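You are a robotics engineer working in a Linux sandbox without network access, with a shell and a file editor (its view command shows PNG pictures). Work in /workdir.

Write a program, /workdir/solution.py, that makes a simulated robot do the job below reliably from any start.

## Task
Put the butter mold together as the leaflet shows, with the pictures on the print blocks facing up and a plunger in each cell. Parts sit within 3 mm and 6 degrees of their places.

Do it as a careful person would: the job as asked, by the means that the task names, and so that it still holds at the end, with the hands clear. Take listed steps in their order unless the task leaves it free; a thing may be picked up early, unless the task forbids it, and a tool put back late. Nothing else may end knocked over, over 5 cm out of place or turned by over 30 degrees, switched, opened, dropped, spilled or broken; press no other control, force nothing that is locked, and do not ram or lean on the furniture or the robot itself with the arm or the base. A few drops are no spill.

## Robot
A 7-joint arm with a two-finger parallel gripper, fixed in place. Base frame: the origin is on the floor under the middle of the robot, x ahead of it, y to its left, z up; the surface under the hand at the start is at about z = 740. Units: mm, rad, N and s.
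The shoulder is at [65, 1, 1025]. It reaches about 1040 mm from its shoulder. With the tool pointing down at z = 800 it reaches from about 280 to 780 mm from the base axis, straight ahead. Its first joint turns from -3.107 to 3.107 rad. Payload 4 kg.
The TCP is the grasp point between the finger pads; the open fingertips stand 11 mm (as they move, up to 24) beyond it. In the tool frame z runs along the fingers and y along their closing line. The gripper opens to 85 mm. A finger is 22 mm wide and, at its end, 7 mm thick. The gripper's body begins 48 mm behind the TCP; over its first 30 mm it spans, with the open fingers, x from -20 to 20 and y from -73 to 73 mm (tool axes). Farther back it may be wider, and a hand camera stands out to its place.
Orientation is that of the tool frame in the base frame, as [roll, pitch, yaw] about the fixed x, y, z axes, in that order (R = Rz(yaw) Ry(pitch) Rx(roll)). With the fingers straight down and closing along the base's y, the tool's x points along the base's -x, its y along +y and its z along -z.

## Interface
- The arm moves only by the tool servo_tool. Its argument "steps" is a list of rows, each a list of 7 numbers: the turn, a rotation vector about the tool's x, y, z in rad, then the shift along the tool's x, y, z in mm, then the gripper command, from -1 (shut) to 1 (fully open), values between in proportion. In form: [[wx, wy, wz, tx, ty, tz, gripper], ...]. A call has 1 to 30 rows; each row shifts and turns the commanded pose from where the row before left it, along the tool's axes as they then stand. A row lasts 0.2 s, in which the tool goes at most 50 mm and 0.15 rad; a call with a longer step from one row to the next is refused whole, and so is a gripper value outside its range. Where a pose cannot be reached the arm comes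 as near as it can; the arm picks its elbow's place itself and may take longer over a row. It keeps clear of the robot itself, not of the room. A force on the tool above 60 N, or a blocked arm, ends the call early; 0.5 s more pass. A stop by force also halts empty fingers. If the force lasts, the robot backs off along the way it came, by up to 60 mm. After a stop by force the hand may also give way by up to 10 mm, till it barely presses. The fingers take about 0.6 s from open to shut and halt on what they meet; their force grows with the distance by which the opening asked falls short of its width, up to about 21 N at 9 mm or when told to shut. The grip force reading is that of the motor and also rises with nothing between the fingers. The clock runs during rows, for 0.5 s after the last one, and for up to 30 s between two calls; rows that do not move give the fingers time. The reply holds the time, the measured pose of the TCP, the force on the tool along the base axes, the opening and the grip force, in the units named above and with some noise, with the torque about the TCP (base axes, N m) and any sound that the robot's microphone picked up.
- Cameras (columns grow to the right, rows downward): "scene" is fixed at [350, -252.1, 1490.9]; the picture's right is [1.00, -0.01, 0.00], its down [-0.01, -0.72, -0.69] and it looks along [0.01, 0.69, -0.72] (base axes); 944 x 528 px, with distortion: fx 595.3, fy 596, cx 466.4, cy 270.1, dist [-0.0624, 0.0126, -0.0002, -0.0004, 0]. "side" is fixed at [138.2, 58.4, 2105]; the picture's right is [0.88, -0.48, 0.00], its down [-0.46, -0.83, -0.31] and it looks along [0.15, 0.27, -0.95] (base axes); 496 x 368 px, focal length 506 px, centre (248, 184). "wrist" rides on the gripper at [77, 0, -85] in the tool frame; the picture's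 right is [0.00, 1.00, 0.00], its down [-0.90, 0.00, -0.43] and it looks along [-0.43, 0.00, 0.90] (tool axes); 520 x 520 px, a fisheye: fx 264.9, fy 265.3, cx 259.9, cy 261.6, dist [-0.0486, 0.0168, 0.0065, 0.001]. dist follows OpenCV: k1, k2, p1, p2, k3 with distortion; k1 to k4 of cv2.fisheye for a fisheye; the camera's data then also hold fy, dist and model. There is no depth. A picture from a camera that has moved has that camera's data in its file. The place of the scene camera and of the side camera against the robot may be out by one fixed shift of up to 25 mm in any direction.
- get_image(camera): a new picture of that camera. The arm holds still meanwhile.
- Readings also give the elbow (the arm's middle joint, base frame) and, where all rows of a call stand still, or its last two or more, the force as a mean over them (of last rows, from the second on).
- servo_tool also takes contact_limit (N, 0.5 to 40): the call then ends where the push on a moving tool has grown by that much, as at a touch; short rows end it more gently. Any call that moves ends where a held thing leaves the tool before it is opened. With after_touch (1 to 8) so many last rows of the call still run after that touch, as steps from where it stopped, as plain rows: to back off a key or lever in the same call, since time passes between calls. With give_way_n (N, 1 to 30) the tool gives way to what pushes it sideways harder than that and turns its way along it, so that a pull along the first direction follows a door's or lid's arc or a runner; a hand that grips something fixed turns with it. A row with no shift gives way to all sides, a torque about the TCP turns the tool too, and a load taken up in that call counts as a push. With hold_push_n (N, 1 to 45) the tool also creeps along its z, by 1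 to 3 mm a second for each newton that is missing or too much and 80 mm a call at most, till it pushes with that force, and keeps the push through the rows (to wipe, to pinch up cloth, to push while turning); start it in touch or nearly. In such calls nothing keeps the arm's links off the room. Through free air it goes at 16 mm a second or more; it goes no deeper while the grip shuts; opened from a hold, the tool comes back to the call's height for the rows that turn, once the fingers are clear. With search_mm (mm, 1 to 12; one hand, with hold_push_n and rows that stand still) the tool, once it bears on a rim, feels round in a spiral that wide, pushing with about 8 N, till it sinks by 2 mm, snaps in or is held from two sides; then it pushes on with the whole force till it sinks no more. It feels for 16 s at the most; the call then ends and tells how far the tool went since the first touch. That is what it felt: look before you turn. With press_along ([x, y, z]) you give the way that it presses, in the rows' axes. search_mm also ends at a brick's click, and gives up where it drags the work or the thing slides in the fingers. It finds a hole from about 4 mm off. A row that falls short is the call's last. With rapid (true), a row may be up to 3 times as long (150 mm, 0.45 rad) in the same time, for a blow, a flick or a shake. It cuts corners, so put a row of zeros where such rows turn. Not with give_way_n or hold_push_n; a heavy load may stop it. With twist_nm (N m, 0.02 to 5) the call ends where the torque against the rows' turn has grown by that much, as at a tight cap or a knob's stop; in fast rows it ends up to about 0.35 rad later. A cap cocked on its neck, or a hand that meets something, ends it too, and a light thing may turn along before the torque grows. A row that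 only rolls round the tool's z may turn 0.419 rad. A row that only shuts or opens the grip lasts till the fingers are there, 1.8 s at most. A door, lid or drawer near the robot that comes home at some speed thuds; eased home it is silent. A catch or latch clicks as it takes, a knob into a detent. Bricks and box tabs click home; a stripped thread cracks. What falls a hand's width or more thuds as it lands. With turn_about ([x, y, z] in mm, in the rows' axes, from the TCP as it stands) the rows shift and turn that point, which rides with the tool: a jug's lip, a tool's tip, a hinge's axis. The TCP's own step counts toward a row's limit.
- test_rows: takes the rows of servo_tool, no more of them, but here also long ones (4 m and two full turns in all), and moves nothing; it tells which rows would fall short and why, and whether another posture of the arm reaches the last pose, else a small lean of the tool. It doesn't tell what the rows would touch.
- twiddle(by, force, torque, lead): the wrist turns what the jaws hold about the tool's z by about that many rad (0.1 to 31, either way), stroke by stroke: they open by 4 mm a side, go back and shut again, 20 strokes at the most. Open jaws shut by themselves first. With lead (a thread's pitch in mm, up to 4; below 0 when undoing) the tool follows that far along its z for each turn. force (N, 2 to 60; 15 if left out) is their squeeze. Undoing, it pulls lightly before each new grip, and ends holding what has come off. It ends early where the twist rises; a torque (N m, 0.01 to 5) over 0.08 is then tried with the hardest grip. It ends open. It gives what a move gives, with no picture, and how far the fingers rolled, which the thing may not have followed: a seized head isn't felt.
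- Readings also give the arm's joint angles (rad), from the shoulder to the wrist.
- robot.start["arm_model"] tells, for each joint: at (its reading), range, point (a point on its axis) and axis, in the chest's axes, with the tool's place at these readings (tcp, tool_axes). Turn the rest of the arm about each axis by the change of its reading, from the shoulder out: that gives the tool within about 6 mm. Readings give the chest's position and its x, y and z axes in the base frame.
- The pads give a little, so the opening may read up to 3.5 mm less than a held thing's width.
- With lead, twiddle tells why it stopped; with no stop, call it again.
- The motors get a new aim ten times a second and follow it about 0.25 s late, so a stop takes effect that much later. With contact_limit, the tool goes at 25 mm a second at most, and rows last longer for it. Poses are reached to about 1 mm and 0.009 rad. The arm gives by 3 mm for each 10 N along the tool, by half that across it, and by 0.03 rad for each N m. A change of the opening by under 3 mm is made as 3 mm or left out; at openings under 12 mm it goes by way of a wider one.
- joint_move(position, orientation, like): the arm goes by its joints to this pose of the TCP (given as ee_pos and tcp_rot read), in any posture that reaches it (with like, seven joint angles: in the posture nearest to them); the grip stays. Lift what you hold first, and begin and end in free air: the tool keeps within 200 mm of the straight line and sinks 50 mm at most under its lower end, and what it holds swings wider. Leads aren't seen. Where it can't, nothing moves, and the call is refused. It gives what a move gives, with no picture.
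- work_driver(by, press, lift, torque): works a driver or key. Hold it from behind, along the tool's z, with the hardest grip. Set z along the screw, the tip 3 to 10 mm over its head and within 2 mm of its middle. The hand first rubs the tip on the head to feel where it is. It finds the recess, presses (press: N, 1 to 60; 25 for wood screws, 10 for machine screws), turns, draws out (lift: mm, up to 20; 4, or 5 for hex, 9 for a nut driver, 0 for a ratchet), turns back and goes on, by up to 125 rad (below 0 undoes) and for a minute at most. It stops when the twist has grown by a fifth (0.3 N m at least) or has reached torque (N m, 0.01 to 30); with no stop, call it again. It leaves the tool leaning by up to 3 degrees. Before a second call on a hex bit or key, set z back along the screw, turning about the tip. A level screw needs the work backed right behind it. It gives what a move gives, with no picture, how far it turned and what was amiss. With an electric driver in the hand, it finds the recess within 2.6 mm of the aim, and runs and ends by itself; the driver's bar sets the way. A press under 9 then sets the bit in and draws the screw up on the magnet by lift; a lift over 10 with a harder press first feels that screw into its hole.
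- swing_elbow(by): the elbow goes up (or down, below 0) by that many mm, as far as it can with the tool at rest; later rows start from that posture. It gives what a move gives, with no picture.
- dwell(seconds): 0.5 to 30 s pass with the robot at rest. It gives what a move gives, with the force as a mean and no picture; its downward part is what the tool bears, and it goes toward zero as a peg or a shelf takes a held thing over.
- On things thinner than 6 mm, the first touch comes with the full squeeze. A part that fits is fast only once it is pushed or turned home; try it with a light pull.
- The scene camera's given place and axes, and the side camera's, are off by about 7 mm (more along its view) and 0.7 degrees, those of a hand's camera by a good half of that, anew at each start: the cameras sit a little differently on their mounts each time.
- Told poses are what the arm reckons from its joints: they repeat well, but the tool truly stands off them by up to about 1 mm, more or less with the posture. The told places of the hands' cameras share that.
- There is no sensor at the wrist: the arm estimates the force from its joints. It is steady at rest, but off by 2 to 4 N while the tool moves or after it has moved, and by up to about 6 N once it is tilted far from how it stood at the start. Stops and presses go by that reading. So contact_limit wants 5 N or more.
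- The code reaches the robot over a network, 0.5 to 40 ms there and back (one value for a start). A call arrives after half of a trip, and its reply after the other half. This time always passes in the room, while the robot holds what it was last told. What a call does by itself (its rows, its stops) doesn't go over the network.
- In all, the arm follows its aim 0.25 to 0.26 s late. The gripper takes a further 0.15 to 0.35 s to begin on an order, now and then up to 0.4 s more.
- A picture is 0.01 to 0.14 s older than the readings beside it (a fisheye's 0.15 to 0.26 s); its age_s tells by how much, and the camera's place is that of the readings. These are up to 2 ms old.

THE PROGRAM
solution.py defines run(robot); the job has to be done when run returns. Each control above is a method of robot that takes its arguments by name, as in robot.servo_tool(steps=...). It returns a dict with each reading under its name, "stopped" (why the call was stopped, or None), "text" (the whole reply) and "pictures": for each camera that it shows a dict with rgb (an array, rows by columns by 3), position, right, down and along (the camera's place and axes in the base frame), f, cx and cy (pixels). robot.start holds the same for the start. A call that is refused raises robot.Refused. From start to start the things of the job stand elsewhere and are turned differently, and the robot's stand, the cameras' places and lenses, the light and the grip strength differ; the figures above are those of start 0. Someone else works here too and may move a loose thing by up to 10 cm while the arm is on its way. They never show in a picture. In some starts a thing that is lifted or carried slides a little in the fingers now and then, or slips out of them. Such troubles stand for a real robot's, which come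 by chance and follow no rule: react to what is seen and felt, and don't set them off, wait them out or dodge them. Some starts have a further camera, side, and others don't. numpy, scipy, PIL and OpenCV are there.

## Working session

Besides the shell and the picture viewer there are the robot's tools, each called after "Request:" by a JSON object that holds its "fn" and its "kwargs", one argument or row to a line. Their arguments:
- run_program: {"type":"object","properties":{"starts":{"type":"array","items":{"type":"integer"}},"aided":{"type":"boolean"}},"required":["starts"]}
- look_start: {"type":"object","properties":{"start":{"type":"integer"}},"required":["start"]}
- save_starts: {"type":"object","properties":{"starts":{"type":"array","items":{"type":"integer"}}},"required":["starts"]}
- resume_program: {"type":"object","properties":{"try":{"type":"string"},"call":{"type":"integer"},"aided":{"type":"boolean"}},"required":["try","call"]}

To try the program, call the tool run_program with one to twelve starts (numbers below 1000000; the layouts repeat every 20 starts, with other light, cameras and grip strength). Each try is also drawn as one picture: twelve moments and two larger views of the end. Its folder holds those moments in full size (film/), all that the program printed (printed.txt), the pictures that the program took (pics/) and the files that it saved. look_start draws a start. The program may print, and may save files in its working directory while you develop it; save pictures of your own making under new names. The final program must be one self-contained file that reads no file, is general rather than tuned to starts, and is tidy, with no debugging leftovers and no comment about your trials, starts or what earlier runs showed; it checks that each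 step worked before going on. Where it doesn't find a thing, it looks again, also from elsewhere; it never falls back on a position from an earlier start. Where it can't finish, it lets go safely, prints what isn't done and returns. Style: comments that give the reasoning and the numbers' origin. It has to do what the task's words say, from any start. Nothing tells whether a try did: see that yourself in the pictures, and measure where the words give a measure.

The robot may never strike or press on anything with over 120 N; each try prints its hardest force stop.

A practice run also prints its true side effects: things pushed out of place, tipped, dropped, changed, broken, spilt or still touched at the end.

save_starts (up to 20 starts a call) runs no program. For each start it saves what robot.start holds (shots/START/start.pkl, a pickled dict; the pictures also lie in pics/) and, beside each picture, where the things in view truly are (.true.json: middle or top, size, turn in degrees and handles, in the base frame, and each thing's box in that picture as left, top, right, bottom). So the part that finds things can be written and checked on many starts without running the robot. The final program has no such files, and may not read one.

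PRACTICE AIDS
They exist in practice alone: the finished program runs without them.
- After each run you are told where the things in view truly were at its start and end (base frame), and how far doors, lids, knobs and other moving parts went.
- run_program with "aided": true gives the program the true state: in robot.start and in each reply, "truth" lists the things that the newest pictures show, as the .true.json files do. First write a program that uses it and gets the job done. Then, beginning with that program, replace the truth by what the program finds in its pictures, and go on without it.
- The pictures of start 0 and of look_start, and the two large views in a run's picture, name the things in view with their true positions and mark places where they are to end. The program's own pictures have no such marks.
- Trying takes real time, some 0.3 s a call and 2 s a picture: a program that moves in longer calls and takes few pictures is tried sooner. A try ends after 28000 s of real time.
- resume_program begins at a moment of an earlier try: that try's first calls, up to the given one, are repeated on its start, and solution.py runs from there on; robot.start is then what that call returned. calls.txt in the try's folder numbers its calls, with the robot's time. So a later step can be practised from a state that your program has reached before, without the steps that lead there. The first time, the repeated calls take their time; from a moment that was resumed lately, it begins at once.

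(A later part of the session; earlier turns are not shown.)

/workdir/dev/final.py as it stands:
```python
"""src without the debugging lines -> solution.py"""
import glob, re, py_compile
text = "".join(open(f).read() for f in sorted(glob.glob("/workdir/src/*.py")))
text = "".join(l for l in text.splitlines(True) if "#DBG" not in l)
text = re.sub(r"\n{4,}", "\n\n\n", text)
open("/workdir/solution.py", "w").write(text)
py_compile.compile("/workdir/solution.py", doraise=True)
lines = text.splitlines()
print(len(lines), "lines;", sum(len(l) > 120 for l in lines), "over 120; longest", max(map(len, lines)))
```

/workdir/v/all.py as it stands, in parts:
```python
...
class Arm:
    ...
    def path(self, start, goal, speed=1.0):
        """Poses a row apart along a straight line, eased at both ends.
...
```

Request:
{"fn": "run_program", "kwargs": {
  "starts": [14,18,6,8]
}}

```text
start 14: the program ran to its end; ended at 1335 s after 567 calls; force stops 0; side effects: none; picture: runs/054_start14/film.png
truly, at the start (base frame, mm): marble mold base middle [322.0, 442.0, 752.0], turned -141.0 degrees; print block middle [508.0, 138.0, 754.0], turned -42.0 degrees; print block middle [555.0, 190.0, 754.0], turned -42.0 degrees; print block middle [602.0, 241.0, 754.0], turned -42.0 degrees; print block middle [728.0, 323.0, 750.0], turned -96.0 degrees; grooved side board middle [134.0, 669.0, 775.0], turned 45.0 degrees; grooved side board middle [177.0, 626.0, 775.0], turned 45.0 degrees; mold divider middle [156.0, 492.0, 777.0], turned 45.0 degrees; mold divider middle [194.0, 531.0, 777.0], turned 45.0 degrees; mold divider middle [233.0, 570.0, 777.0], turned 45.0 degrees; mold divider middle [272.0, 609.0, 777.0], turned 45.0 degrees; mold divider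 middle [311.0, 648.0, 777.0], turned 45.0 degrees; mold clamp middle [645.0, 66.0, 771.0], turned -42.0 degrees; mold clamp middle [785.0, 217.0, 769.0], turned 105.0 degrees; butter plunger middle [565.0, 85.0, 780.0], turned -42.0 degrees; butter plunger middle [612.0, 137.0, 780.0], turned -42.0 degrees
truly, at the end (base frame, mm): marble mold base middle [380.0, 375.0, 752.0], turned -138.0 degrees; print block middle [400.0, 393.0, 769.0], turned -49.0 degrees; print block middle [360.0, 358.0, 769.0], turned -48.0 degrees; print block middle [440.0, 429.0, 769.0], turned -49.0 degrees; print block middle [319.0, 322.0, 769.0], turned -48.0 degrees; grooved side board middle [399.0, 354.0, 785.0], turned 42.0 degrees; grooved side board middle [362.0, 396.0, 785.0], turned -138.0 degrees; mold divider middle [421.0, 410.0, 797.0], turned 42.0 degrees; mold divider middle [339.0, 340.0, 797.0], turned 41.0 degrees; mold divider middle [380.0, 375.0, 797.0], turned 41.0 degrees; mold divider middle [299.0, 303.0, 797.0], turned 41.0 degrees; mold divider middle [461.0, 446.0, 797.0], turned 41.0 degrees; mold clamp middle [645.0, 66.0, 771.0], turned -42.0 degrees; mold clamp middle [785.0, 217.0, 769.0], turned 105.0 degrees; butter plunger middle [565.0, 85.0, 780.0], turned -42.0 degrees; butter plunger middle [612.0, 137.0, 780.0], turned -42.0 degrees
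INJECT at row 14
Hitch: a board slipped out

start 18: the program ran to its end; ended at 789 s after 404 calls; force stops 0; side effects: none; picture: runs/054_start18/film.png
truly, at the start (base frame, mm): marble mold base middle [425.0, 324.0, 752.0], turned -86.0 degrees; print block middle [504.0, 71.0, 754.0], turned -48.0 degrees; print block middle [556.0, 118.0, 754.0], turned -48.0 degrees; print block middle [608.0, 164.0, 754.0], turned -48.0 degrees; print block middle [762.0, 334.0, 750.0], turned 18.0 degrees; grooved side board middle [123.0, 581.0, 775.0], turned 42.0 degrees; grooved side board middle [163.0, 537.0, 775.0], turned 42.0 degrees; mold divider middle [136.0, 403.0, 777.0], turned 42.0 degrees; mold divider middle [176.0, 440.0, 777.0], turned 42.0 degrees; mold divider middle [217.0, 477.0, 777.0], turned 42.0 degrees; mold divider middle [258.0, 514.0, 777.0], turned 42.0 degrees; mold divider middle [298.0, 552.0, 777.0], turned 42.0 degrees; mold clamp middle [633.0, -53.0, 769.0], turned 43.0 degrees; mold clamp middle [727.0, 28.0, 769.0], turned -161.0 degrees; butter plunger middle [555.0, 13.0, 780.0], turned -48.0 degrees; butter plunger middle [608.0, 59.0, 780.0], turned -48.0 degrees
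truly, at the end (base frame, mm): marble mold base middle [425.0, 324.0, 752.0], turned -86.0 degrees; print block middle [419.0, 404.0, 769.0], turned 4.0 degrees; print block middle [427.0, 297.0, 769.0], turned 4.0 degrees; print block middle [423.0, 351.0, 769.0], turned 4.0 degrees; print block middle [431.0, 243.0, 769.0], turned 94.0 degrees; grooved side board middle [396.0, 321.0, 785.0], turned -86.0 degrees; grooved side board middle [453.0, 326.0, 785.0], turned 94.0 degrees; mold divider middle [428.0, 270.0, 797.0], turned -85.0 degrees; mold divider middle [432.0, 216.0, 797.0], turned -85.0 degrees; mold divider middle [424.0, 323.0, 797.0], turned 95.0 degrees; mold divider middle [421.0, 378.0, 797.0], turned 95.0 degrees; mold divider middle [416.0, 431.0, 797.0], turned 95.0 degrees; mold clamp middle [633.0, -53.0, 769.0], turned 43.0 degrees; mold clamp middle [727.0, 28.0, 769.0], turned -161.0 degrees; butter plunger middle [555.0, 13.0, 780.0], turned -48.0 degrees; butter plunger middle [608.0, 59.0, 780.0], turned -48.0 degrees
INJECT at row 8
Hitch: a board slipped out

start 6: the program ran to its end; ended at 696 s after 378 calls; force stops 0; side effects: none; picture: runs/054_start6/film.png
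truly, at the start (base frame, mm): marble mold base middle [471.0, 332.0, 752.0], turned 63.0 degrees; print block middle [582.0, 65.0, 754.0], turned -48.0 degrees; print block middle [633.0, 112.0, 754.0], turned -48.0 degrees; print block middle [685.0, 159.0, 754.0], turned -48.0 degrees; print block middle [748.0, 202.0, 754.0], turned 67.0 degrees; grooved side board middle [200.0, 564.0, 775.0], turned 58.0 degrees; grooved side board middle [251.0, 531.0, 775.0], turned 58.0 degrees; mold divider middle [259.0, 396.0, 777.0], turned 58.0 degrees; mold divider middle [289.0, 442.0, 777.0], turned 58.0 degrees; mold divider middle [318.0, 488.0, 777.0], turned 58.0 degrees; mold divider middle [348.0, 535.0, 777.0], turned 58.0 degrees; mold divider middle [377.0, 581.0, 777.0], turned 58.0 degrees; mold clamp middle [885.0, 114.0, 767.0], turned 31.0 degrees; mold clamp middle [833.0, 82.0, 771.0], turned 79.0 degrees; butter plunger middle [634.0, 7.0, 780.0], turned -48.0 degrees; butter plunger middle [712.0, 20.0, 780.0], turned 140.0 degrees
truly, at the end (base frame, mm): marble mold base middle [471.0, 332.0, 752.0], turned 63.0 degrees; print block middle [459.0, 308.0, 769.0], turned -26.0 degrees; print block middle [484.0, 356.0, 769.0], turned -26.0 degrees; print block middle [435.0, 260.0, 769.0], turned -26.0 degrees; print block middle [507.0, 405.0, 769.0], turned 154.0 degrees; grooved side board middle [446.0, 344.0, 785.0], turned -117.0 degrees; grooved side board middle [497.0, 320.0, 785.0], turned 63.0 degrees; mold divider middle [423.0, 236.0, 797.0], turned 65.0 degrees; mold divider middle [447.0, 284.0, 797.0], turned 65.0 degrees; mold divider middle [496.0, 380.0, 797.0], turned 65.0 degrees; mold divider middle [472.0, 332.0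, 797.0], turned 65.0 degrees; mold divider middle [520.0, 429.0, 797.0], turned 65.0 degrees; mold clamp middle [885.0, 114.0, 767.0], turned 31.0 degrees; mold clamp middle [833.0, 82.0, 771.0], turned 79.0 degrees; butter plunger middle [634.0, 7.0, 780.0], turned -48.0 degrees; butter plunger middle [712.0, 20.0, 780.0], turned 140.0 degrees
Hitch: a block is not where it was
Hitch: a block slipped out
INJECT at row 20
Hitch: a board slipped out

start 8: the program ran to its end; ended at 898 s after 423 calls; force stops 0; side effects: none; picture: runs/054_start8/film.png
truly, at the start (base frame, mm): marble mold base middle [272.0, 481.0, 752.0], turned 45.0 degrees; print block middle [412.0, 175.0, 754.0], turned -46.0 degrees; print block middle [462.0, 224.0, 754.0], turned -46.0 degrees; print block middle [512.0, 273.0, 754.0], turned -46.0 degrees; print block middle [668.0, 399.0, 750.0], turned -135.0 degrees; grooved side board middle [30.0, 715.0, 775.0], turned 41.0 degrees; grooved side board middle [70.0, 670.0, 775.0], turned 41.0 degrees; mold divider middle [40.0, 537.0, 777.0], turned 41.0 degrees; mold divider middle [81.0, 573.0, 777.0], turned 41.0 degrees; mold divider middle [123.0, 609.0, 777.0], turned 41.0 degrees; mold divider middle [164.0, 646.0, 777.0], turned 41.0 degrees; mold divider middle [205.0, 682.0, 777.0], turned 41.0 degrees; mold clamp middle [542.0, 79.0, 771.0], turned 89.0 degrees; mold clamp middle [643.0, 150.0, 771.0], turned 132.0 degrees; butter plunger middle [466.0, 119.0, 780.0], turned -46.0 degrees; butter plunger middle [516.0, 168.0, 780.0], turned -46.0 degrees
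truly, at the end (base frame, mm): marble mold base middle [272.0, 481.0, 752.0], turned 45.0 degrees; print block middle [253.0, 462.0, 769.0], turned -45.0 degrees; print block middle [291.0, 500.0, 769.0], turned -45.0 degrees; print block middle [329.0, 539.0, 769.0], turned -45.0 degrees; print block middle [215.0, 424.0, 769.0], turned -135.0 degrees; grooved side board middle [252.0, 501.0, 785.0], turned -135.0 degrees; grooved side board middle [292.0, 461.0, 785.0], turned 45.0 degrees; mold divider middle [310.0, 520.0, 797.0], turned 45.0 degrees; mold divider middle [272.0, 481.0, 797.0], turned 45.0 degrees; mold divider middle [234.0, 443.0, 797.0], turned 45.0 degrees; mold divider middle [196.0, 404.0, 797.0], turned 45.0 degrees; mold divider middle [348.0, 558.0, 797.0], turned 46.0 degrees; mold clamp middle [542.0, 79.0, 771.0], turned 89.0 degrees; mold clamp middle [643.0, 150.0, 771.0], turned 132.0 degrees; butter plunger middle [466.0, 119.0, 780.0], turned -46.0 degrees; butter plunger middle [522.0, 167.0, 780.0], turned -46.0 degrees
INJECT at row 13
Hitch: a board slipped out
```

```bash
cd /workdir; for s in 14 18 6 8; do echo "== $s $(cat runs/054_start$s/time.txt)"; grep -E "to None|drag|Hitch|forget|fallen|Not done|Trace|Error" runs/054_start$s/dbg.txt | cut -c1-110 | head -24; done
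```

```text
== 14 1046 s real, 525 s cpu
block to None lean 0.26 t 226.1 call 114 width 42.2 cost 0.06 end lean 0.26
Hitch: a board slipped out
   fallen board [414.7 339.1 768.4] [-0.  -0.9  0.4] 0.81 False None
board to None lean 0.68 t 407.6 call 210 width 62.2 cost 0.33 end lean 1.05
   forget board [308.8 486.6 885.3] 242 1177
   fallen board [355.9 384.7 785.2] [ 0.2  1.  -0.1] 0.82 False None
board to None lean 0.77 t 520.5 call 246 width 62.2 cost 0.03 end lean 1.05
   forget divider [232.9 569.9 743.4] 129 764
   forget divider [272.  608.8 743.4] 273 788
   forget board [308.9 486.6 885.3] 192 1206
   fallen board [251.5 630.3 813.1] [0. 1. 0.] 0.84 False None
   fallen divider [270.1 607.  744.3] [-0.2  0.   1. ] 0.71 False None
board to None lean 0.51 t 936.6 call 369 width 62.2 cost 0.08 end lean 1.05
   fallen divider [219.3 583.9 743.4] [-0.  0.  1.] 0.78 True None
== 18 464 s real, 115 s cpu
block drag [-26.8 -64.7   0. ] call 92
Hitch: a board slipped out
   fallen board [297.1 418.8 752.4] [0.1 0.9 0.3] 0.83 False None
board to None lean 0.56 t 397.9 call 200 width 62.2 cost 0.1 end lean 1.05
board to None lean 0.52 t 483.0 call 234 width 12.1 cost 0.16 end lean 1.05
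== 6 410 s real, 94 s cpu
Hitch: a block is not where it was
   forget block [632.7 112.4 744. ] 0 611
   fallen block [702.9 143.2 743.6] [-0. -0.  1.] 0.83 True None
Hitch: a block slipped out
   fallen block [483.9 356.8 758.7] [-0.  0.  1.] 0.86 False 2
Hitch: a board slipped out
   fallen board [337.2 445.  755. ] [0.1 0.  1. ] 0.79 False None
board to None lean 0.08 t 413.7 call 210 width 12.1 cost 0.03 end lean 0.0
== 8 584 s real, 216 s cpu
Hitch: a board slipped out
   fallen board [311.4 442.7 768.1] [-0.  -0.9  0.4] 0.84 False None
board to None lean 0.65 t 315.4 call 158 width 62.2 cost 0.35 end lean 1.05
   forget board [503.7 400.7 884.9] 230 1302
   fallen board [524.  312.7 757.9] [ 0.  1. -0.] 0.86 False None
board to None lean 0.57 t 420.8 call 194 width 62.2 cost 0.0 end lean 1.05
   forget plunger [516.7 168.  743. ] 161 626
   fallen plunger [522.5 166.7 743. ] [0. 0. 1.] 0.89 True None
board to None lean 1.05 t 531.5 call 229 width 12.1 cost 0.06 end lean 0.52
```

```bash
cd /workdir; python3 dev/final.py; cp solution.py bak/final_055.py; rm -rf bak/src11; cp -r src bak/src11; grep -c -E "DBG|INJECT|REC\b|open\(" solution.py; tail -22 solution.py
```

```text
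2178 lines; 0 over 120; longest 120
0
        """Sets what the hand holds down on whatever is under it, and gets the fingers clear."""
        arm = self.arm
        if self.held:
            arm.press(shifted(arm.aim, (self.bench.table - arm.aim[2, 3]) * UP), 6)
            arm.set_opening(arm.width + RELEASE_ROOM)
            self.held = None
        self.back_off()


def run(robot):
    job = Job(robot)
    try:
        job.find_bench()
        job.find_all_parts()
        job.assemble()
    except Exception as reason:
        # Whatever the cause, the hand must not be left holding a part or standing among them.
        job.give_up()
        counts = [(len(job.bench.free_seats(kind)), kind.name) for kind in STEPS]
        left = ", ".join("%d of the %ss" % count for count in counts if count[0])
        print("Not done: %s. Not in place: %s." % (reason, left or "none that is known, but the last look failed"))
    job.withdraw()
```

Request:
{"fn": "run_program", "kwargs": {
  "starts": [120,121,122,123,124,125,126,127,134,138]
}}

```text
start 120: the program ran to its end; ended at 1676 s after 742 calls; force stops 0; side effects: none; picture: runs/055_start120/film.png
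truly, at the start (base frame, mm): marble mold base middle [281.0, 454.0, 752.0], turned 1.0 degrees; print block middle [360.0, 209.0, 754.0], turned -42.0 degrees; print block middle [408.0, 261.0, 754.0], turned -42.0 degrees; print block middle [455.0, 312.0, 754.0], turned -42.0 degrees; print block middle [674.0, 396.0, 750.0], turned 118.0 degrees; grooved side board middle [-9.0, 739.0, 775.0], turned 45.0 degrees; grooved side board middle [33.0, 697.0, 775.0], turned 45.0 degrees; mold divider middle [13.0, 562.0, 777.0], turned 45.0 degrees; mold divider middle [52.0, 601.0, 777.0], turned 45.0 degrees; mold divider middle [90.0, 640.0, 777.0], turned 45.0 degrees; mold divider middle [129.0, 680.0, 777.0], turned 45.0 degrees; mold divider middle [168.0, 719.0, 777.0], turned 45.0 degrees; mold clamp middle [655.0, 303.0, 767.0], turned -134.0 degrees; mold clamp middle [568.0, 228.0, 771.0], turned 164.0 degrees; butter plunger middle [418.0, 156.0, 780.0], turned -42.0 degrees; butter plunger middle [471.0, 235.0, 780.0], turned -155.0 degrees
truly, at the end (base frame, mm): marble mold base middle [281.0, 454.0, 752.0], turned 1.0 degrees; print block middle [363.0, 456.0, 769.0], turned 1.0 degrees; print block middle [200.0, 452.0, 769.0], turned 1.0 degrees; print block middle [254.0, 453.0, 769.0], turned 1.0 degrees; print block middle [309.0, 454.0, 769.0], turned 91.0 degrees; grooved side board middle [282.0, 426.0, 785.0], turned 1.0 degrees; grooved side board middle [280.0, 482.0, 785.0], turned -179.0 degrees; mold divider middle [335.0, 455.0, 797.0], turned 2.0 degrees; mold divider middle [173.0, 451.0, 797.0], turned 1.0 degrees; mold divider middle [281.0, 454.0, 797.0], turned 1.0 degrees; mold divider middle [389.0, 456.0, 797.0],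 turned 1.0 degrees; mold divider middle [227.0, 452.0, 797.0], turned 1.0 degrees; mold clamp middle [150.0, 450.0, 815.0], turned 1.0 degrees; mold clamp middle [412.0, 457.0, 815.0], turned -179.0 degrees; butter plunger middle [255.0, 453.0, 815.0], turned 2.0 degrees; butter plunger middle [200.0, 452.0, 815.0], turned -88.0 degrees
Hitch: a board slipped out
Hitch: a board could not be gripped
Hitch: no way was found to take a board

start 121: the program ran to its end; ended at 787 s after 435 calls; force stops 0; side effects: none; picture: runs/055_start121/film.png
truly, at the start (base frame, mm): marble mold base middle [437.0, 477.0, 752.0], turned -51.0 degrees; print block middle [479.0, 175.0, 754.0], turned -45.0 degrees; print block middle [529.0, 225.0, 754.0], turned -45.0 degrees; print block middle [578.0, 274.0, 754.0], turned -45.0 degrees; print block middle [710.0, 370.0, 750.0], turned 68.0 degrees; grooved side board middle [99.0, 715.0, 775.0], turned 41.0 degrees; grooved side board middle [138.0, 670.0, 775.0], turned 41.0 degrees; mold divider middle [107.0, 537.0, 777.0], turned 41.0 degrees; mold divider middle [149.0, 573.0, 777.0], turned 41.0 degrees; mold divider middle [191.0, 609.0, 777.0], turned 41.0 degrees; mold divider middle [232.0, 645.0, 777.0], turned 41.0 degrees; mold divider middle [274.0, 681.0, 777.0], turned 41.0 degrees; mold clamp middle [585.0, 103.0, 771.0], turned 132.0 degrees; mold clamp middle [706.0, 189.0, 771.0], turned -45.0 degrees; butter plunger middle [535.0, 120.0, 780.0], turned -45.0 degrees; butter plunger middle [584.0, 170.0, 780.0], turned -45.0 degrees
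truly, at the end (base frame, mm): marble mold base middle [437.0, 477.0, 752.0], turned -51.0 degrees; print block middle [421.0, 498.0, 769.0], turned -51.0 degrees; print block middle [386.0, 540.0, 769.0], turned 39.0 degrees; print block middle [489.0, 414.0, 769.0], turned -51.0 degrees; print block middle [454.0, 456.0, 769.0], turned 129.0 degrees; grooved side board middle [459.0, 495.0, 785.0], turned 129.0 degrees; grooved side board middle [415.0, 459.0, 785.0], turned -51.0 degrees; mold divider middle [506.0, 393.0, 797.0], turned -51.0 degrees; mold divider middle [472.0, 435.0, 797.0], turned -51.0 degrees; mold divider middle [403.0, 519.0, 797.0], turned -51.0 degrees; mold divider middle [438.0, 477.0, 797.0], turned -51.0 degrees; mold divider middle [369.0, 561.0, 797.0], turned -51.0 degrees; mold clamp middle [355.0, 579.0, 815.0], turned 129.0 degrees; mold clamp middle [520.0, 376.0, 815.0], turned -51.0 degrees; butter plunger middle [386.0, 540.0, 815.0], turned 40.0 degrees; butter plunger middle [420.0, 499.0, 815.0], turned -51.0 degrees
Hitch: a block slipped out

start 122: the program ran to its end; ended at 802 s after 438 calls; force stops 0; side effects: none; picture: runs/055_start122/film.png
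truly, at the start (base frame, mm): marble mold base middle [458.0, 417.0, 752.0], turned -48.0 degrees; print block middle [509.0, 137.0, 754.0], turned -47.0 degrees; print block middle [560.0, 185.0, 754.0], turned -47.0 degrees; print block middle [611.0, 233.0, 754.0], turned -47.0 degrees; print block middle [775.0, 309.0, 750.0], turned -100.0 degrees; grooved side board middle [136.0, 664.0, 775.0], turned 43.0 degrees; grooved side board middle [177.0, 620.0, 775.0], turned 43.0 degrees; mold divider middle [152.0, 487.0, 777.0], turned 43.0 degrees; mold divider middle [192.0, 524.0, 777.0], turned 43.0 degrees; mold divider middle [232.0, 562.0, 777.0], turned 43.0 degrees; mold divider middle [272.0, 600.0, 777.0], turned 43.0 degrees; mold divider middle [312.0, 638.0, 777.0], turned 43.0 degrees; mold clamp middle [679.0, 48.0, 769.0], turned 73.0 degrees; mold clamp middle [736.0, 144.0, 771.0], turned -47.0 degrees; butter plunger middle [547.0, 89.0, 780.0], turned 141.0 degrees; butter plunger middle [613.0, 128.0, 780.0], turned -47.0 degrees
truly, at the end (base frame, mm): marble mold base middle [458.0, 417.0, 752.0], turned -48.0 degrees; print block middle [441.0, 437.0, 769.0], turned -48.0 degrees; print block middle [476.0, 397.0, 769.0], turned -48.0 degrees; print block middle [513.0, 357.0, 769.0], turned -48.0 degrees; print block middle [405.0, 477.0, 769.0], turned -138.0 degrees; grooved side board middle [480.0, 435.0, 785.0], turned 132.0 degrees; grooved side board middle [438.0, 398.0, 785.0], turned -48.0 degrees; mold divider middle [531.0, 337.0, 797.0], turned -48.0 degrees; mold divider middle [495.0, 377.0, 797.0], turned -48.0 degrees; mold divider middle [459.0, 417.0, 797.0], turned -48.0 degrees; mold divider middle [423.0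, 457.0, 797.0], turned -48.0 degrees; mold divider middle [387.0, 498.0, 797.0], turned -48.0 degrees; mold clamp middle [372.0, 514.0, 815.0], turned 132.0 degrees; mold clamp middle [547.0, 319.0, 815.0], turned -48.0 degrees; butter plunger middle [405.0, 477.0, 815.0], turned -139.0 degrees; butter plunger middle [477.0, 397.0, 815.0], turned -48.0 degrees
Hitch: a block could not be gripped

start 123: the program ran to its end; ended at 720 s after 411 calls; force stops 0; side effects: none; picture: runs/055_start123/film.png
truly, at the start (base frame, mm): marble mold base middle [490.0, 313.0, 752.0], turned 23.0 degrees; print block middle [550.0, 105.0, 754.0], turned -45.0 degrees; print block middle [600.0, 154.0, 754.0], turned -45.0 degrees; print block middle [649.0, 204.0, 754.0], turned -45.0 degrees; print block middle [699.0, 253.0, 754.0], turned -45.0 degrees; grooved side board middle [180.0, 584.0, 775.0], turned 51.0 degrees; grooved side board middle [226.0, 546.0, 775.0], turned 51.0 degrees; mold divider middle [219.0, 410.0, 777.0], turned 51.0 degrees; mold divider middle [253.0, 453.0, 777.0], turned 51.0 degrees; mold divider middle [288.0, 496.0, 777.0], turned 51.0 degrees; mold divider middle [323.0, 538.0, 777.0], turned 51.0 degrees; mold divider middle [358.0, 581.0, 777.0], turned 51.0 degrees; mold clamp middle [684.0, 27.0, 771.0], turned -45.0 degrees; mold clamp middle [807.0, 150.0, 771.0], turned 175.0 degrees; butter plunger middle [601.0, 37.0, 780.0], turned -77.0 degrees; butter plunger middle [655.0, 99.0, 780.0], turned -45.0 degrees
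truly, at the end (base frame, mm): marble mold base middle [490.0, 313.0, 752.0], turned 23.0 degrees; print block middle [415.0, 282.0, 769.0], turned 23.0 degrees; print block middle [466.0, 303.0, 769.0], turned -67.0 degrees; print block middle [515.0, 323.0, 769.0], turned -67.0 degrees; print block middle [565.0, 344.0, 769.0], turned -68.0 degrees; grooved side board middle [479.0, 339.0, 785.0], turned -157.0 degrees; grooved side board middle [501.0, 287.0, 785.0], turned 23.0 degrees; mold divider middle [440.0, 292.0, 797.0], turned 23.0 degrees; mold divider middle [390.0, 271.0, 797.0], turned 23.0 degrees; mold divider middle [590.0, 354.0, 797.0], turned 23.0 degrees; mold divider middle [490.0, 313.0, 797.0], turned 23.0 degrees; mold divider middle [540.0, 333.0, 797.0], turned 23.0 degrees; mold clamp middle [369.0, 263.0, 815.0], turned 23.0 degrees; mold clamp middle [610.0, 363.0, 815.0], turned -157.0 degrees; butter plunger middle [565.0, 344.0, 815.0], turned -67.0 degrees; butter plunger middle [415.0, 282.0, 815.0], turned 26.0 degrees

start 124: the program ran to its end; ended at 794 s after 440 calls; force stops 0; side effects: none; picture: runs/055_start124/film.png
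truly, at the start (base frame, mm): marble mold base middle [561.0, -32.0, 752.0], turned -90.0 degrees; print block middle [363.0, -265.0, 754.0], turned -90.0 degrees; print block middle [433.0, -265.0, 754.0], turned -90.0 degrees; print block middle [503.0, -265.0, 754.0], turned -90.0 degrees; print block middle [651.0, -264.0, 750.0], turned -154.0 degrees; grooved side board middle [466.0, 376.0, 775.0], turned 4.0 degrees; grooved side board middle [470.0, 316.0, 775.0], turned 4.0 degrees; mold divider middle [366.0, 229.0, 777.0], turned 4.0 degrees; mold divider middle [421.0, 233.0, 777.0], turned 4.0 degrees; mold divider middle [475.0, 236.0, 777.0], turned 4.0 degrees; mold divider middle [530.0, 240.0, 777.0], turned 4.0 degrees; mold divider middle [585.0, 243.0, 777.0], turned 4.0 degrees; mold clamp middle [369.0, -401.0, 771.0], turned 71.0 degrees; mold clamp middle [588.0, -449.0, 769.0], turned 82.0 degrees; butter plunger middle [363.0, -343.0, 780.0], turned -90.0 degrees; butter plunger middle [467.0, -430.0, 780.0], turned -27.0 degrees
truly, at the end (base frame, mm): marble mold base middle [561.0, -32.0, 752.0], turned -90.0 degrees; print block middle [561.0, -5.0, 769.0], turned -89.0 degrees; print block middle [561.0, -59.0, 769.0], turned -90.0 degrees; print block middle [561.0, -113.0, 769.0], turned -90.0 degrees; print block middle [561.0, 49.0, 769.0], turned -90.0 degrees; grooved side board middle [533.0, -32.0, 785.0], turned -90.0 degrees; grooved side board middle [589.0, -32.0, 785.0], turned 90.0 degrees; mold divider middle [561.0, -140.0, 797.0], turned -90.0 degrees; mold divider middle [561.0, -86.0, 797.0], turned -90.0 degrees; mold divider middle [561.0, -32.0, 797.0], turned -90.0 degrees; mold divider middle [560.0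, 22.0, 797.0], turned -91.0 degrees; mold divider middle [560.0, 76.0, 797.0], turned -90.0 degrees; mold clamp middle [561.0, -162.0, 815.0], turned 90.0 degrees; mold clamp middle [560.0, 99.0, 815.0], turned 90.0 degrees; butter plunger middle [561.0, 50.0, 815.0], turned 0.0 degrees; butter plunger middle [562.0, -113.0, 815.0], turned 0.0 degrees
Hitch: a block slipped out

start 125: the program ran to its end; ended at 828 s after 453 calls; force stops 0; side effects: none; picture: runs/055_start125/film.png
truly, at the start (base frame, mm): marble mold base middle [523.0, -68.0, 752.0], turned 83.0 degrees; print block middle [363.0, -315.0, 754.0], turned -90.0 degrees; print block middle [433.0, -315.0, 754.0], turned -90.0 degrees; print block middle [503.0, -315.0, 754.0], turned -90.0 degrees; print block middle [756.0, -389.0, 750.0], turned 162.0 degrees; grooved side board middle [483.0, 337.0, 775.0], turned -3.0 degrees; grooved side board middle [479.0, 277.0, 775.0], turned -3.0 degrees; mold divider middle [365.0, 204.0, 777.0], turned -3.0 degrees; mold divider middle [420.0, 201.0, 777.0], turned -3.0 degrees; mold divider middle [474.0, 197.0, 777.0], turned -3.0 degrees; mold divider middle [529.0, 194.0, 777.0], turned -3.0 degrees; mold divider middle [584.0, 191.0, 777.0], turned -3.0 degrees; mold clamp middle [486.0, -496.0, 771.0], turned -89.0 degrees; mold clamp middle [533.0, -465.0, 771.0], turned -90.0 degrees; butter plunger middle [363.0, -393.0, 780.0], turned -90.0 degrees; butter plunger middle [433.0, -393.0, 780.0], turned -90.0 degrees
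truly, at the end (base frame, mm): marble mold base middle [523.0, -68.0, 752.0], turned 83.0 degrees; print block middle [532.0, 13.0, 769.0], turned -6.0 degrees; print block middle [520.0, -94.0, 769.0], turned -96.0 degrees; print block middle [514.0, -148.0, 769.0], turned -96.0 degrees; print block middle [526.0, -41.0, 769.0], turned -7.0 degrees; grooved side board middle [496.0, -64.0, 785.0], turned -97.0 degrees; grooved side board middle [551.0, -70.0, 785.0], turned 83.0 degrees; mold divider middle [511.0, -175.0, 797.0], turned -97.0 degrees; mold divider middle [518.0, -121.0, 797.0], turned -97.0 degrees; mold divider middle [524.0, -68.0, 797.0], turned -97.0 degrees; mold divider middle [530.0, -14.0, 797.0], turned -97.0 degrees; mold divider middle [536.0, 40.0, 797.0], turned -97.0 degrees; mold clamp middle [538.0, 63.0, 815.0], turned -97.0 degrees; mold clamp middle [508.0, -197.0, 815.0], turned -97.0 degrees; butter plunger middle [533.0, 12.0, 815.0], turned -7.0 degrees; butter plunger middle [527.0, -41.0, 815.0], turned -7.0 degrees

start 126: the program ran to its end; ended at 781 s after 442 calls; force stops 0; side effects: none; picture: runs/055_start126/film.png
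truly, at the start (base frame, mm): marble mold base middle [471.0, 332.0, 752.0], turned 63.0 degrees; print block middle [582.0, 65.0, 754.0], turned -48.0 degrees; print block middle [633.0, 112.0, 754.0], turned -48.0 degrees; print block middle [685.0, 159.0, 754.0], turned -48.0 degrees; print block middle [748.0, 202.0, 754.0], turned 67.0 degrees; grooved side board middle [200.0, 564.0, 775.0], turned 58.0 degrees; grooved side board middle [251.0, 531.0, 775.0], turned 58.0 degrees; mold divider middle [259.0, 396.0, 777.0], turned 58.0 degrees; mold divider middle [289.0, 442.0, 777.0], turned 58.0 degrees; mold divider middle [318.0, 488.0, 777.0], turned 58.0 degrees; mold divider middle [348.0, 535.0, 777.0], turned 58.0 degrees; mold divider middle [377.0, 581.0, 777.0], turned 58.0 degrees; mold clamp middle [885.0, 114.0, 767.0], turned 31.0 degrees; mold clamp middle [833.0, 82.0, 771.0], turned 79.0 degrees; butter plunger middle [634.0, 7.0, 780.0], turned -48.0 degrees; butter plunger middle [712.0, 20.0, 780.0], turned 140.0 degrees
truly, at the end (base frame, mm): marble mold base middle [471.0, 332.0, 752.0], turned 63.0 degrees; print block middle [483.0, 357.0, 769.0], turned -27.0 degrees; print block middle [459.0, 308.0, 769.0], turned -27.0 degrees; print block middle [435.0, 260.0, 769.0], turned -27.0 degrees; print block middle [508.0, 405.0, 769.0], turned 153.0 degrees; grooved side board middle [446.0, 344.0, 785.0], turned -117.0 degrees; grooved side board middle [496.0, 319.0, 785.0], turned 63.0 degrees; mold divider middle [423.0, 235.0, 797.0], turned 63.0 degrees; mold divider middle [471.0, 332.0, 797.0], turned 64.0 degrees; mold divider middle [495.0, 381.0, 797.0], turned 63.0 degrees; mold divider middle [519.0, 429.0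, 797.0], turned 63.0 degrees; mold divider middle [447.0, 284.0, 797.0], turned 64.0 degrees; mold clamp middle [529.0, 449.0, 815.0], turned 63.0 degrees; mold clamp middle [412.0, 214.0, 815.0], turned 63.0 degrees; butter plunger middle [435.0, 259.0, 815.0], turned -27.0 degrees; butter plunger middle [483.0, 356.0, 815.0], turned 154.0 degrees

start 127: the program ran to its end; ended at 780 s after 446 calls; force stops 0; side effects: none; picture: runs/055_start127/film.png
truly, at the start (base frame, mm): marble mold base middle [434.0, 386.0, 752.0], turned -143.0 degrees; print block middle [479.0, 175.0, 754.0], turned -45.0 degrees; print block middle [529.0, 225.0, 754.0], turned -45.0 degrees; print block middle [578.0, 274.0, 754.0], turned -45.0 degrees; print block middle [757.0, 418.0, 750.0], turned 156.0 degrees; grooved side board middle [110.0, 672.0, 775.0], turned 42.0 degrees; grooved side board middle [151.0, 627.0, 775.0], turned 42.0 degrees; mold divider middle [123.0, 494.0, 777.0], turned 42.0 degrees; mold divider middle [164.0, 531.0, 777.0], turned 42.0 degrees; mold divider middle [204.0, 568.0, 777.0], turned 42.0 degrees; mold divider middle [245.0, 605.0, 777.0], turned 42.0 degrees; mold divider middle [286.0, 642.0, 777.0], turned 42.0 degrees; mold clamp middle [643.0, 111.0, 771.0], turned 0.0 degrees; mold clamp middle [763.0, 204.0, 769.0], turned 57.0 degrees; butter plunger middle [535.0, 120.0, 780.0], turned -45.0 degrees; butter plunger middle [584.0, 170.0, 780.0], turned -45.0 degrees
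truly, at the end (base frame, mm): marble mold base middle [434.0, 386.0, 752.0], turned -143.0 degrees; print block middle [413.0, 370.0, 769.0], turned -53.0 degrees; print block middle [456.0, 403.0, 769.0], turned -53.0 degrees; print block middle [499.0, 435.0, 769.0], turned -53.0 degrees; print block middle [370.0, 337.0, 769.0], turned -143.0 degrees; grooved side board middle [417.0, 408.0, 785.0], turned -143.0 degrees; grooved side board middle [450.0, 364.0, 785.0], turned 37.0 degrees; mold divider middle [520.0, 451.0, 797.0], turned 37.0 degrees; mold divider middle [477.0, 418.0, 797.0], turned 37.0 degrees; mold divider middle [434.0, 386.0, 797.0], turned 37.0 degrees; mold divider middle [391.0, 353.0, 797.0], turned 37.0 degrees; mold divider middle [348.0, 321.0, 797.0], turned 37.0 degrees; mold clamp middle [329.0, 307.0, 815.0], turned 37.0 degrees; mold clamp middle [538.0, 464.0, 815.0], turned 37.0 degrees; butter plunger middle [369.0, 337.0, 815.0], turned -54.0 degrees; butter plunger middle [412.0, 370.0, 815.0], turned -53.0 degrees

start 134: the program ran to its end; ended at 855 s after 471 calls; force stops 0; side effects: none; picture: runs/055_start134/film.png
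truly, at the start (base frame, mm): marble mold base middle [322.0, 442.0, 752.0], turned -141.0 degrees; print block middle [508.0, 138.0, 754.0], turned -42.0 degrees; print block middle [555.0, 190.0, 754.0], turned -42.0 degrees; print block middle [602.0, 241.0, 754.0], turned -42.0 degrees; print block middle [728.0, 323.0, 750.0], turned -96.0 degrees; grooved side board middle [134.0, 669.0, 775.0], turned 45.0 degrees; grooved side board middle [177.0, 626.0, 775.0], turned 45.0 degrees; mold divider middle [156.0, 492.0, 777.0], turned 45.0 degrees; mold divider middle [194.0, 531.0, 777.0], turned 45.0 degrees; mold divider middle [233.0, 570.0, 777.0], turned 45.0 degrees; mold divider middle [272.0, 609.0, 777.0], turned 45.0 degrees; mold divider middle [311.0, 648.0, 777.0], turned 45.0 degrees; mold clamp middle [645.0, 66.0, 771.0], turned -42.0 degrees; mold clamp middle [785.0, 217.0, 769.0], turned 105.0 degrees; butter plunger middle [565.0, 85.0, 780.0], turned -42.0 degrees; butter plunger middle [612.0, 137.0, 780.0], turned -42.0 degrees
truly, at the end (base frame, mm): marble mold base middle [322.0, 442.0, 752.0], turned -141.0 degrees; print block middle [259.0, 391.0, 769.0], turned 39.0 degrees; print block middle [301.0, 426.0, 769.0], turned 39.0 degrees; print block middle [385.0, 494.0, 769.0], turned -51.0 degrees; print block middle [343.0, 460.0, 769.0], turned -51.0 degrees; grooved side board middle [304.0, 465.0, 785.0], turned -141.0 degrees; grooved side board middle [340.0, 421.0, 785.0], turned 39.0 degrees; mold divider middle [321.0, 443.0, 797.0], turned 39.0 degrees; mold divider middle [280.0, 409.0, 797.0], turned 39.0 degrees; mold divider middle [363.0, 477.0, 797.0], turned 39.0 degrees; mold divider middle [238.0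, 374.0, 797.0], turned 39.0 degrees; mold divider middle [405.0, 512.0, 797.0], turned 39.0 degrees; mold clamp middle [221.0, 359.0, 815.0], turned 39.0 degrees; mold clamp middle [423.0, 526.0, 815.0], turned 39.0 degrees; butter plunger middle [260.0, 391.0, 815.0], turned 39.0 degrees; butter plunger middle [301.0, 425.0, 815.0], turned 39.0 degrees
Hitch: a plunger is not where it was

start 138: the program ran to its end; ended at 806 s after 433 calls; force stops 0; side effects: none; picture: runs/055_start138/film.png
truly, at the start (base frame, mm): marble mold base middle [425.0, 324.0, 752.0], turned -86.0 degrees; print block middle [504.0, 71.0, 754.0], turned -48.0 degrees; print block middle [556.0, 118.0, 754.0], turned -48.0 degrees; print block middle [608.0, 164.0, 754.0], turned -48.0 degrees; print block middle [762.0, 334.0, 750.0], turned 18.0 degrees; grooved side board middle [123.0, 581.0, 775.0], turned 42.0 degrees; grooved side board middle [163.0, 537.0, 775.0], turned 42.0 degrees; mold divider middle [136.0, 403.0, 777.0], turned 42.0 degrees; mold divider middle [176.0, 440.0, 777.0], turned 42.0 degrees; mold divider middle [217.0, 477.0, 777.0], turned 42.0 degrees; mold divider middle [258.0, 514.0, 777.0], turned 42.0 degrees; mold divider middle [298.0, 552.0, 777.0], turned 42.0 degrees; mold clamp middle [633.0, -53.0, 769.0], turned 43.0 degrees; mold clamp middle [727.0, 28.0, 769.0], turned -161.0 degrees; butter plunger middle [555.0, 13.0, 780.0], turned -48.0 degrees; butter plunger middle [608.0, 59.0, 780.0], turned -48.0 degrees
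truly, at the end (base frame, mm): marble mold base middle [425.0, 324.0, 752.0], turned -86.0 degrees; print block middle [419.0, 404.0, 769.0], turned 4.0 degrees; print block middle [423.0, 351.0, 769.0], turned 4.0 degrees; print block middle [427.0, 297.0, 769.0], turned 4.0 degrees; print block middle [430.0, 243.0, 769.0], turned 94.0 degrees; grooved side board middle [397.0, 321.0, 785.0], turned -86.0 degrees; grooved side board middle [453.0, 325.0, 785.0], turned 94.0 degrees; mold divider middle [433.0, 216.0, 797.0], turned -86.0 degrees; mold divider middle [429.0, 270.0, 797.0], turned -86.0 degrees; mold divider middle [425.0, 323.0, 797.0], turned 94.0 degrees; mold divider middle [421.0, 377.0, 797.0], turned 94.0 degrees; mold divider middle [417.0, 431.0, 797.0], turned 94.0 degrees; mold clamp middle [415.0, 453.0, 815.0], turned 94.0 degrees; mold clamp middle [435.0, 193.0, 815.0], turned -86.0 degrees; butter plunger middle [419.0, 404.0, 815.0], turned 4.0 degrees; butter plunger middle [423.0, 351.0, 815.0], turned 4.0 degrees
```

```bash
cd /workdir; cmp solution.py bak/final_055.py && echo same; ls runs | tail -15; ls runs/055_start120; ls runs/055_start120/film
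```

```text
same
053_start119
054_start14
054_start18
054_start6
054_start8
055_start120
055_start121
055_start122
055_start123
055_start124
055_start125
055_start126
055_start127
055_start134
055_start138
calls.txt
film
film.png
pics
printed.txt
solution.py
00_0s.png
01_49s.png
02_108s.png
03_153s.png
04_216s.png
05_339s.png
06_489s.png
07_713s.png
08_1040s.png
09_1236s.png
10_1446s.png
11_1676s.png
```

View /workdir/runs/055_start120/film.png

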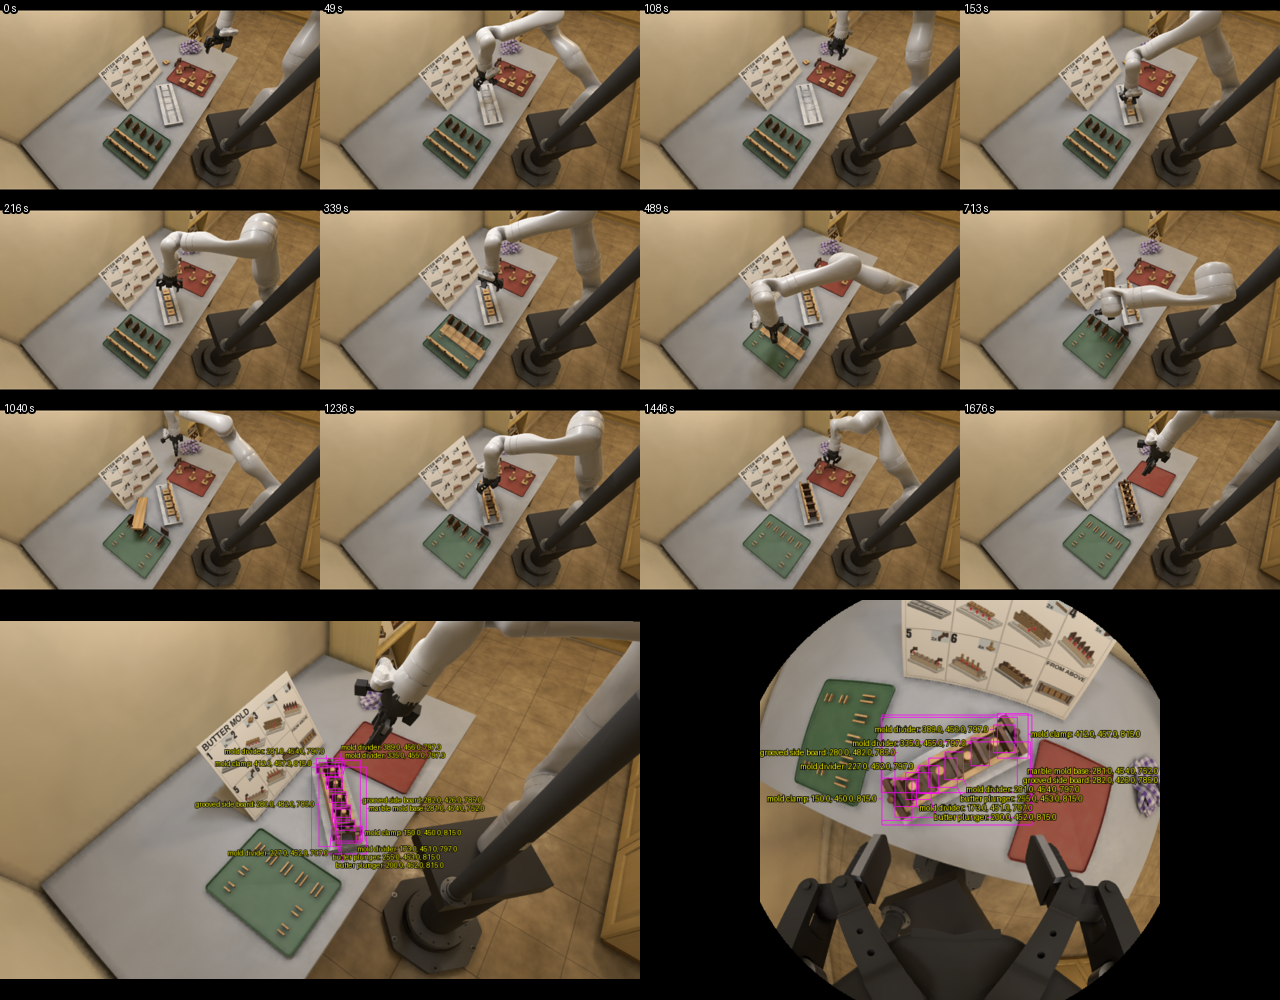

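```bash
cd /workdir; for s in 120 121 122 123 124 125 126 127 134 138; do echo "== $s"; cat runs/055_start$s/printed.txt | head -20; done; python3 -c "
from PIL import Image
print(Image.open('/workdir/runs/055_start120/film.png').size, Image.open('/workdir/runs/055_start120/film/11_1676s.png').size)"; ls runs/055_start120/pics | tail -5
```

```text
== 120
Hitch: a board slipped out
Hitch: a board could not be gripped
Hitch: no way was found to take a board
== 121
Hitch: a block slipped out
== 122
Hitch: a block could not be gripped
== 123
== 124
Hitch: a block slipped out
== 125
== 126
== 127
== 134
Hitch: a plunger is not where it was
== 138
(1280, 1000) (640, 400)
793_wrist.png
795_wrist.json
795_wrist.png
797_wrist.json
797_wrist.png
```

```bash
cd /workdir; cat > dev/ends.py <<'EOF'
import sys, glob, os
from PIL import Image, ImageDraw
run = sys.argv[1]
starts = sys.argv[2:]
tiles = []
for s in starts:
    fs = sorted(glob.glob(f'/workdir/runs/{run}_start{s}/pics/*_wrist.png'), key=lambda f: int(os.path.basename(f).split('_')[0]))
    im = Image.open(fs[-1]).convert('RGB')
    im = im.crop((90, 70, 430, 330)).resize((680, 520), Image.LANCZOS)
    ImageDraw.Draw(im).text((5, 5), f'{s} {os.path.basename(fs[-1])}', fill=(255, 255, 0))
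    tiles.append(im)
W = 2
H = (len(tiles) + W - 1) // W
sh = Image.new('RGB', (680 * W, 520 * H))
for i, t in enumerate(tiles):
    sh.paste(t, (680 * (i % W), 520 * (i // W)))
sh.save('/workdir/v/t.png')
EOF
python3 dev/ends.py 055 120 121 122 123 124 125; cp v/t.png v/ends_a.png; python3 dev/ends.py 055 126 127 134 138; cp v/t.png v/ends_b.png
```

```text
(no output)
```

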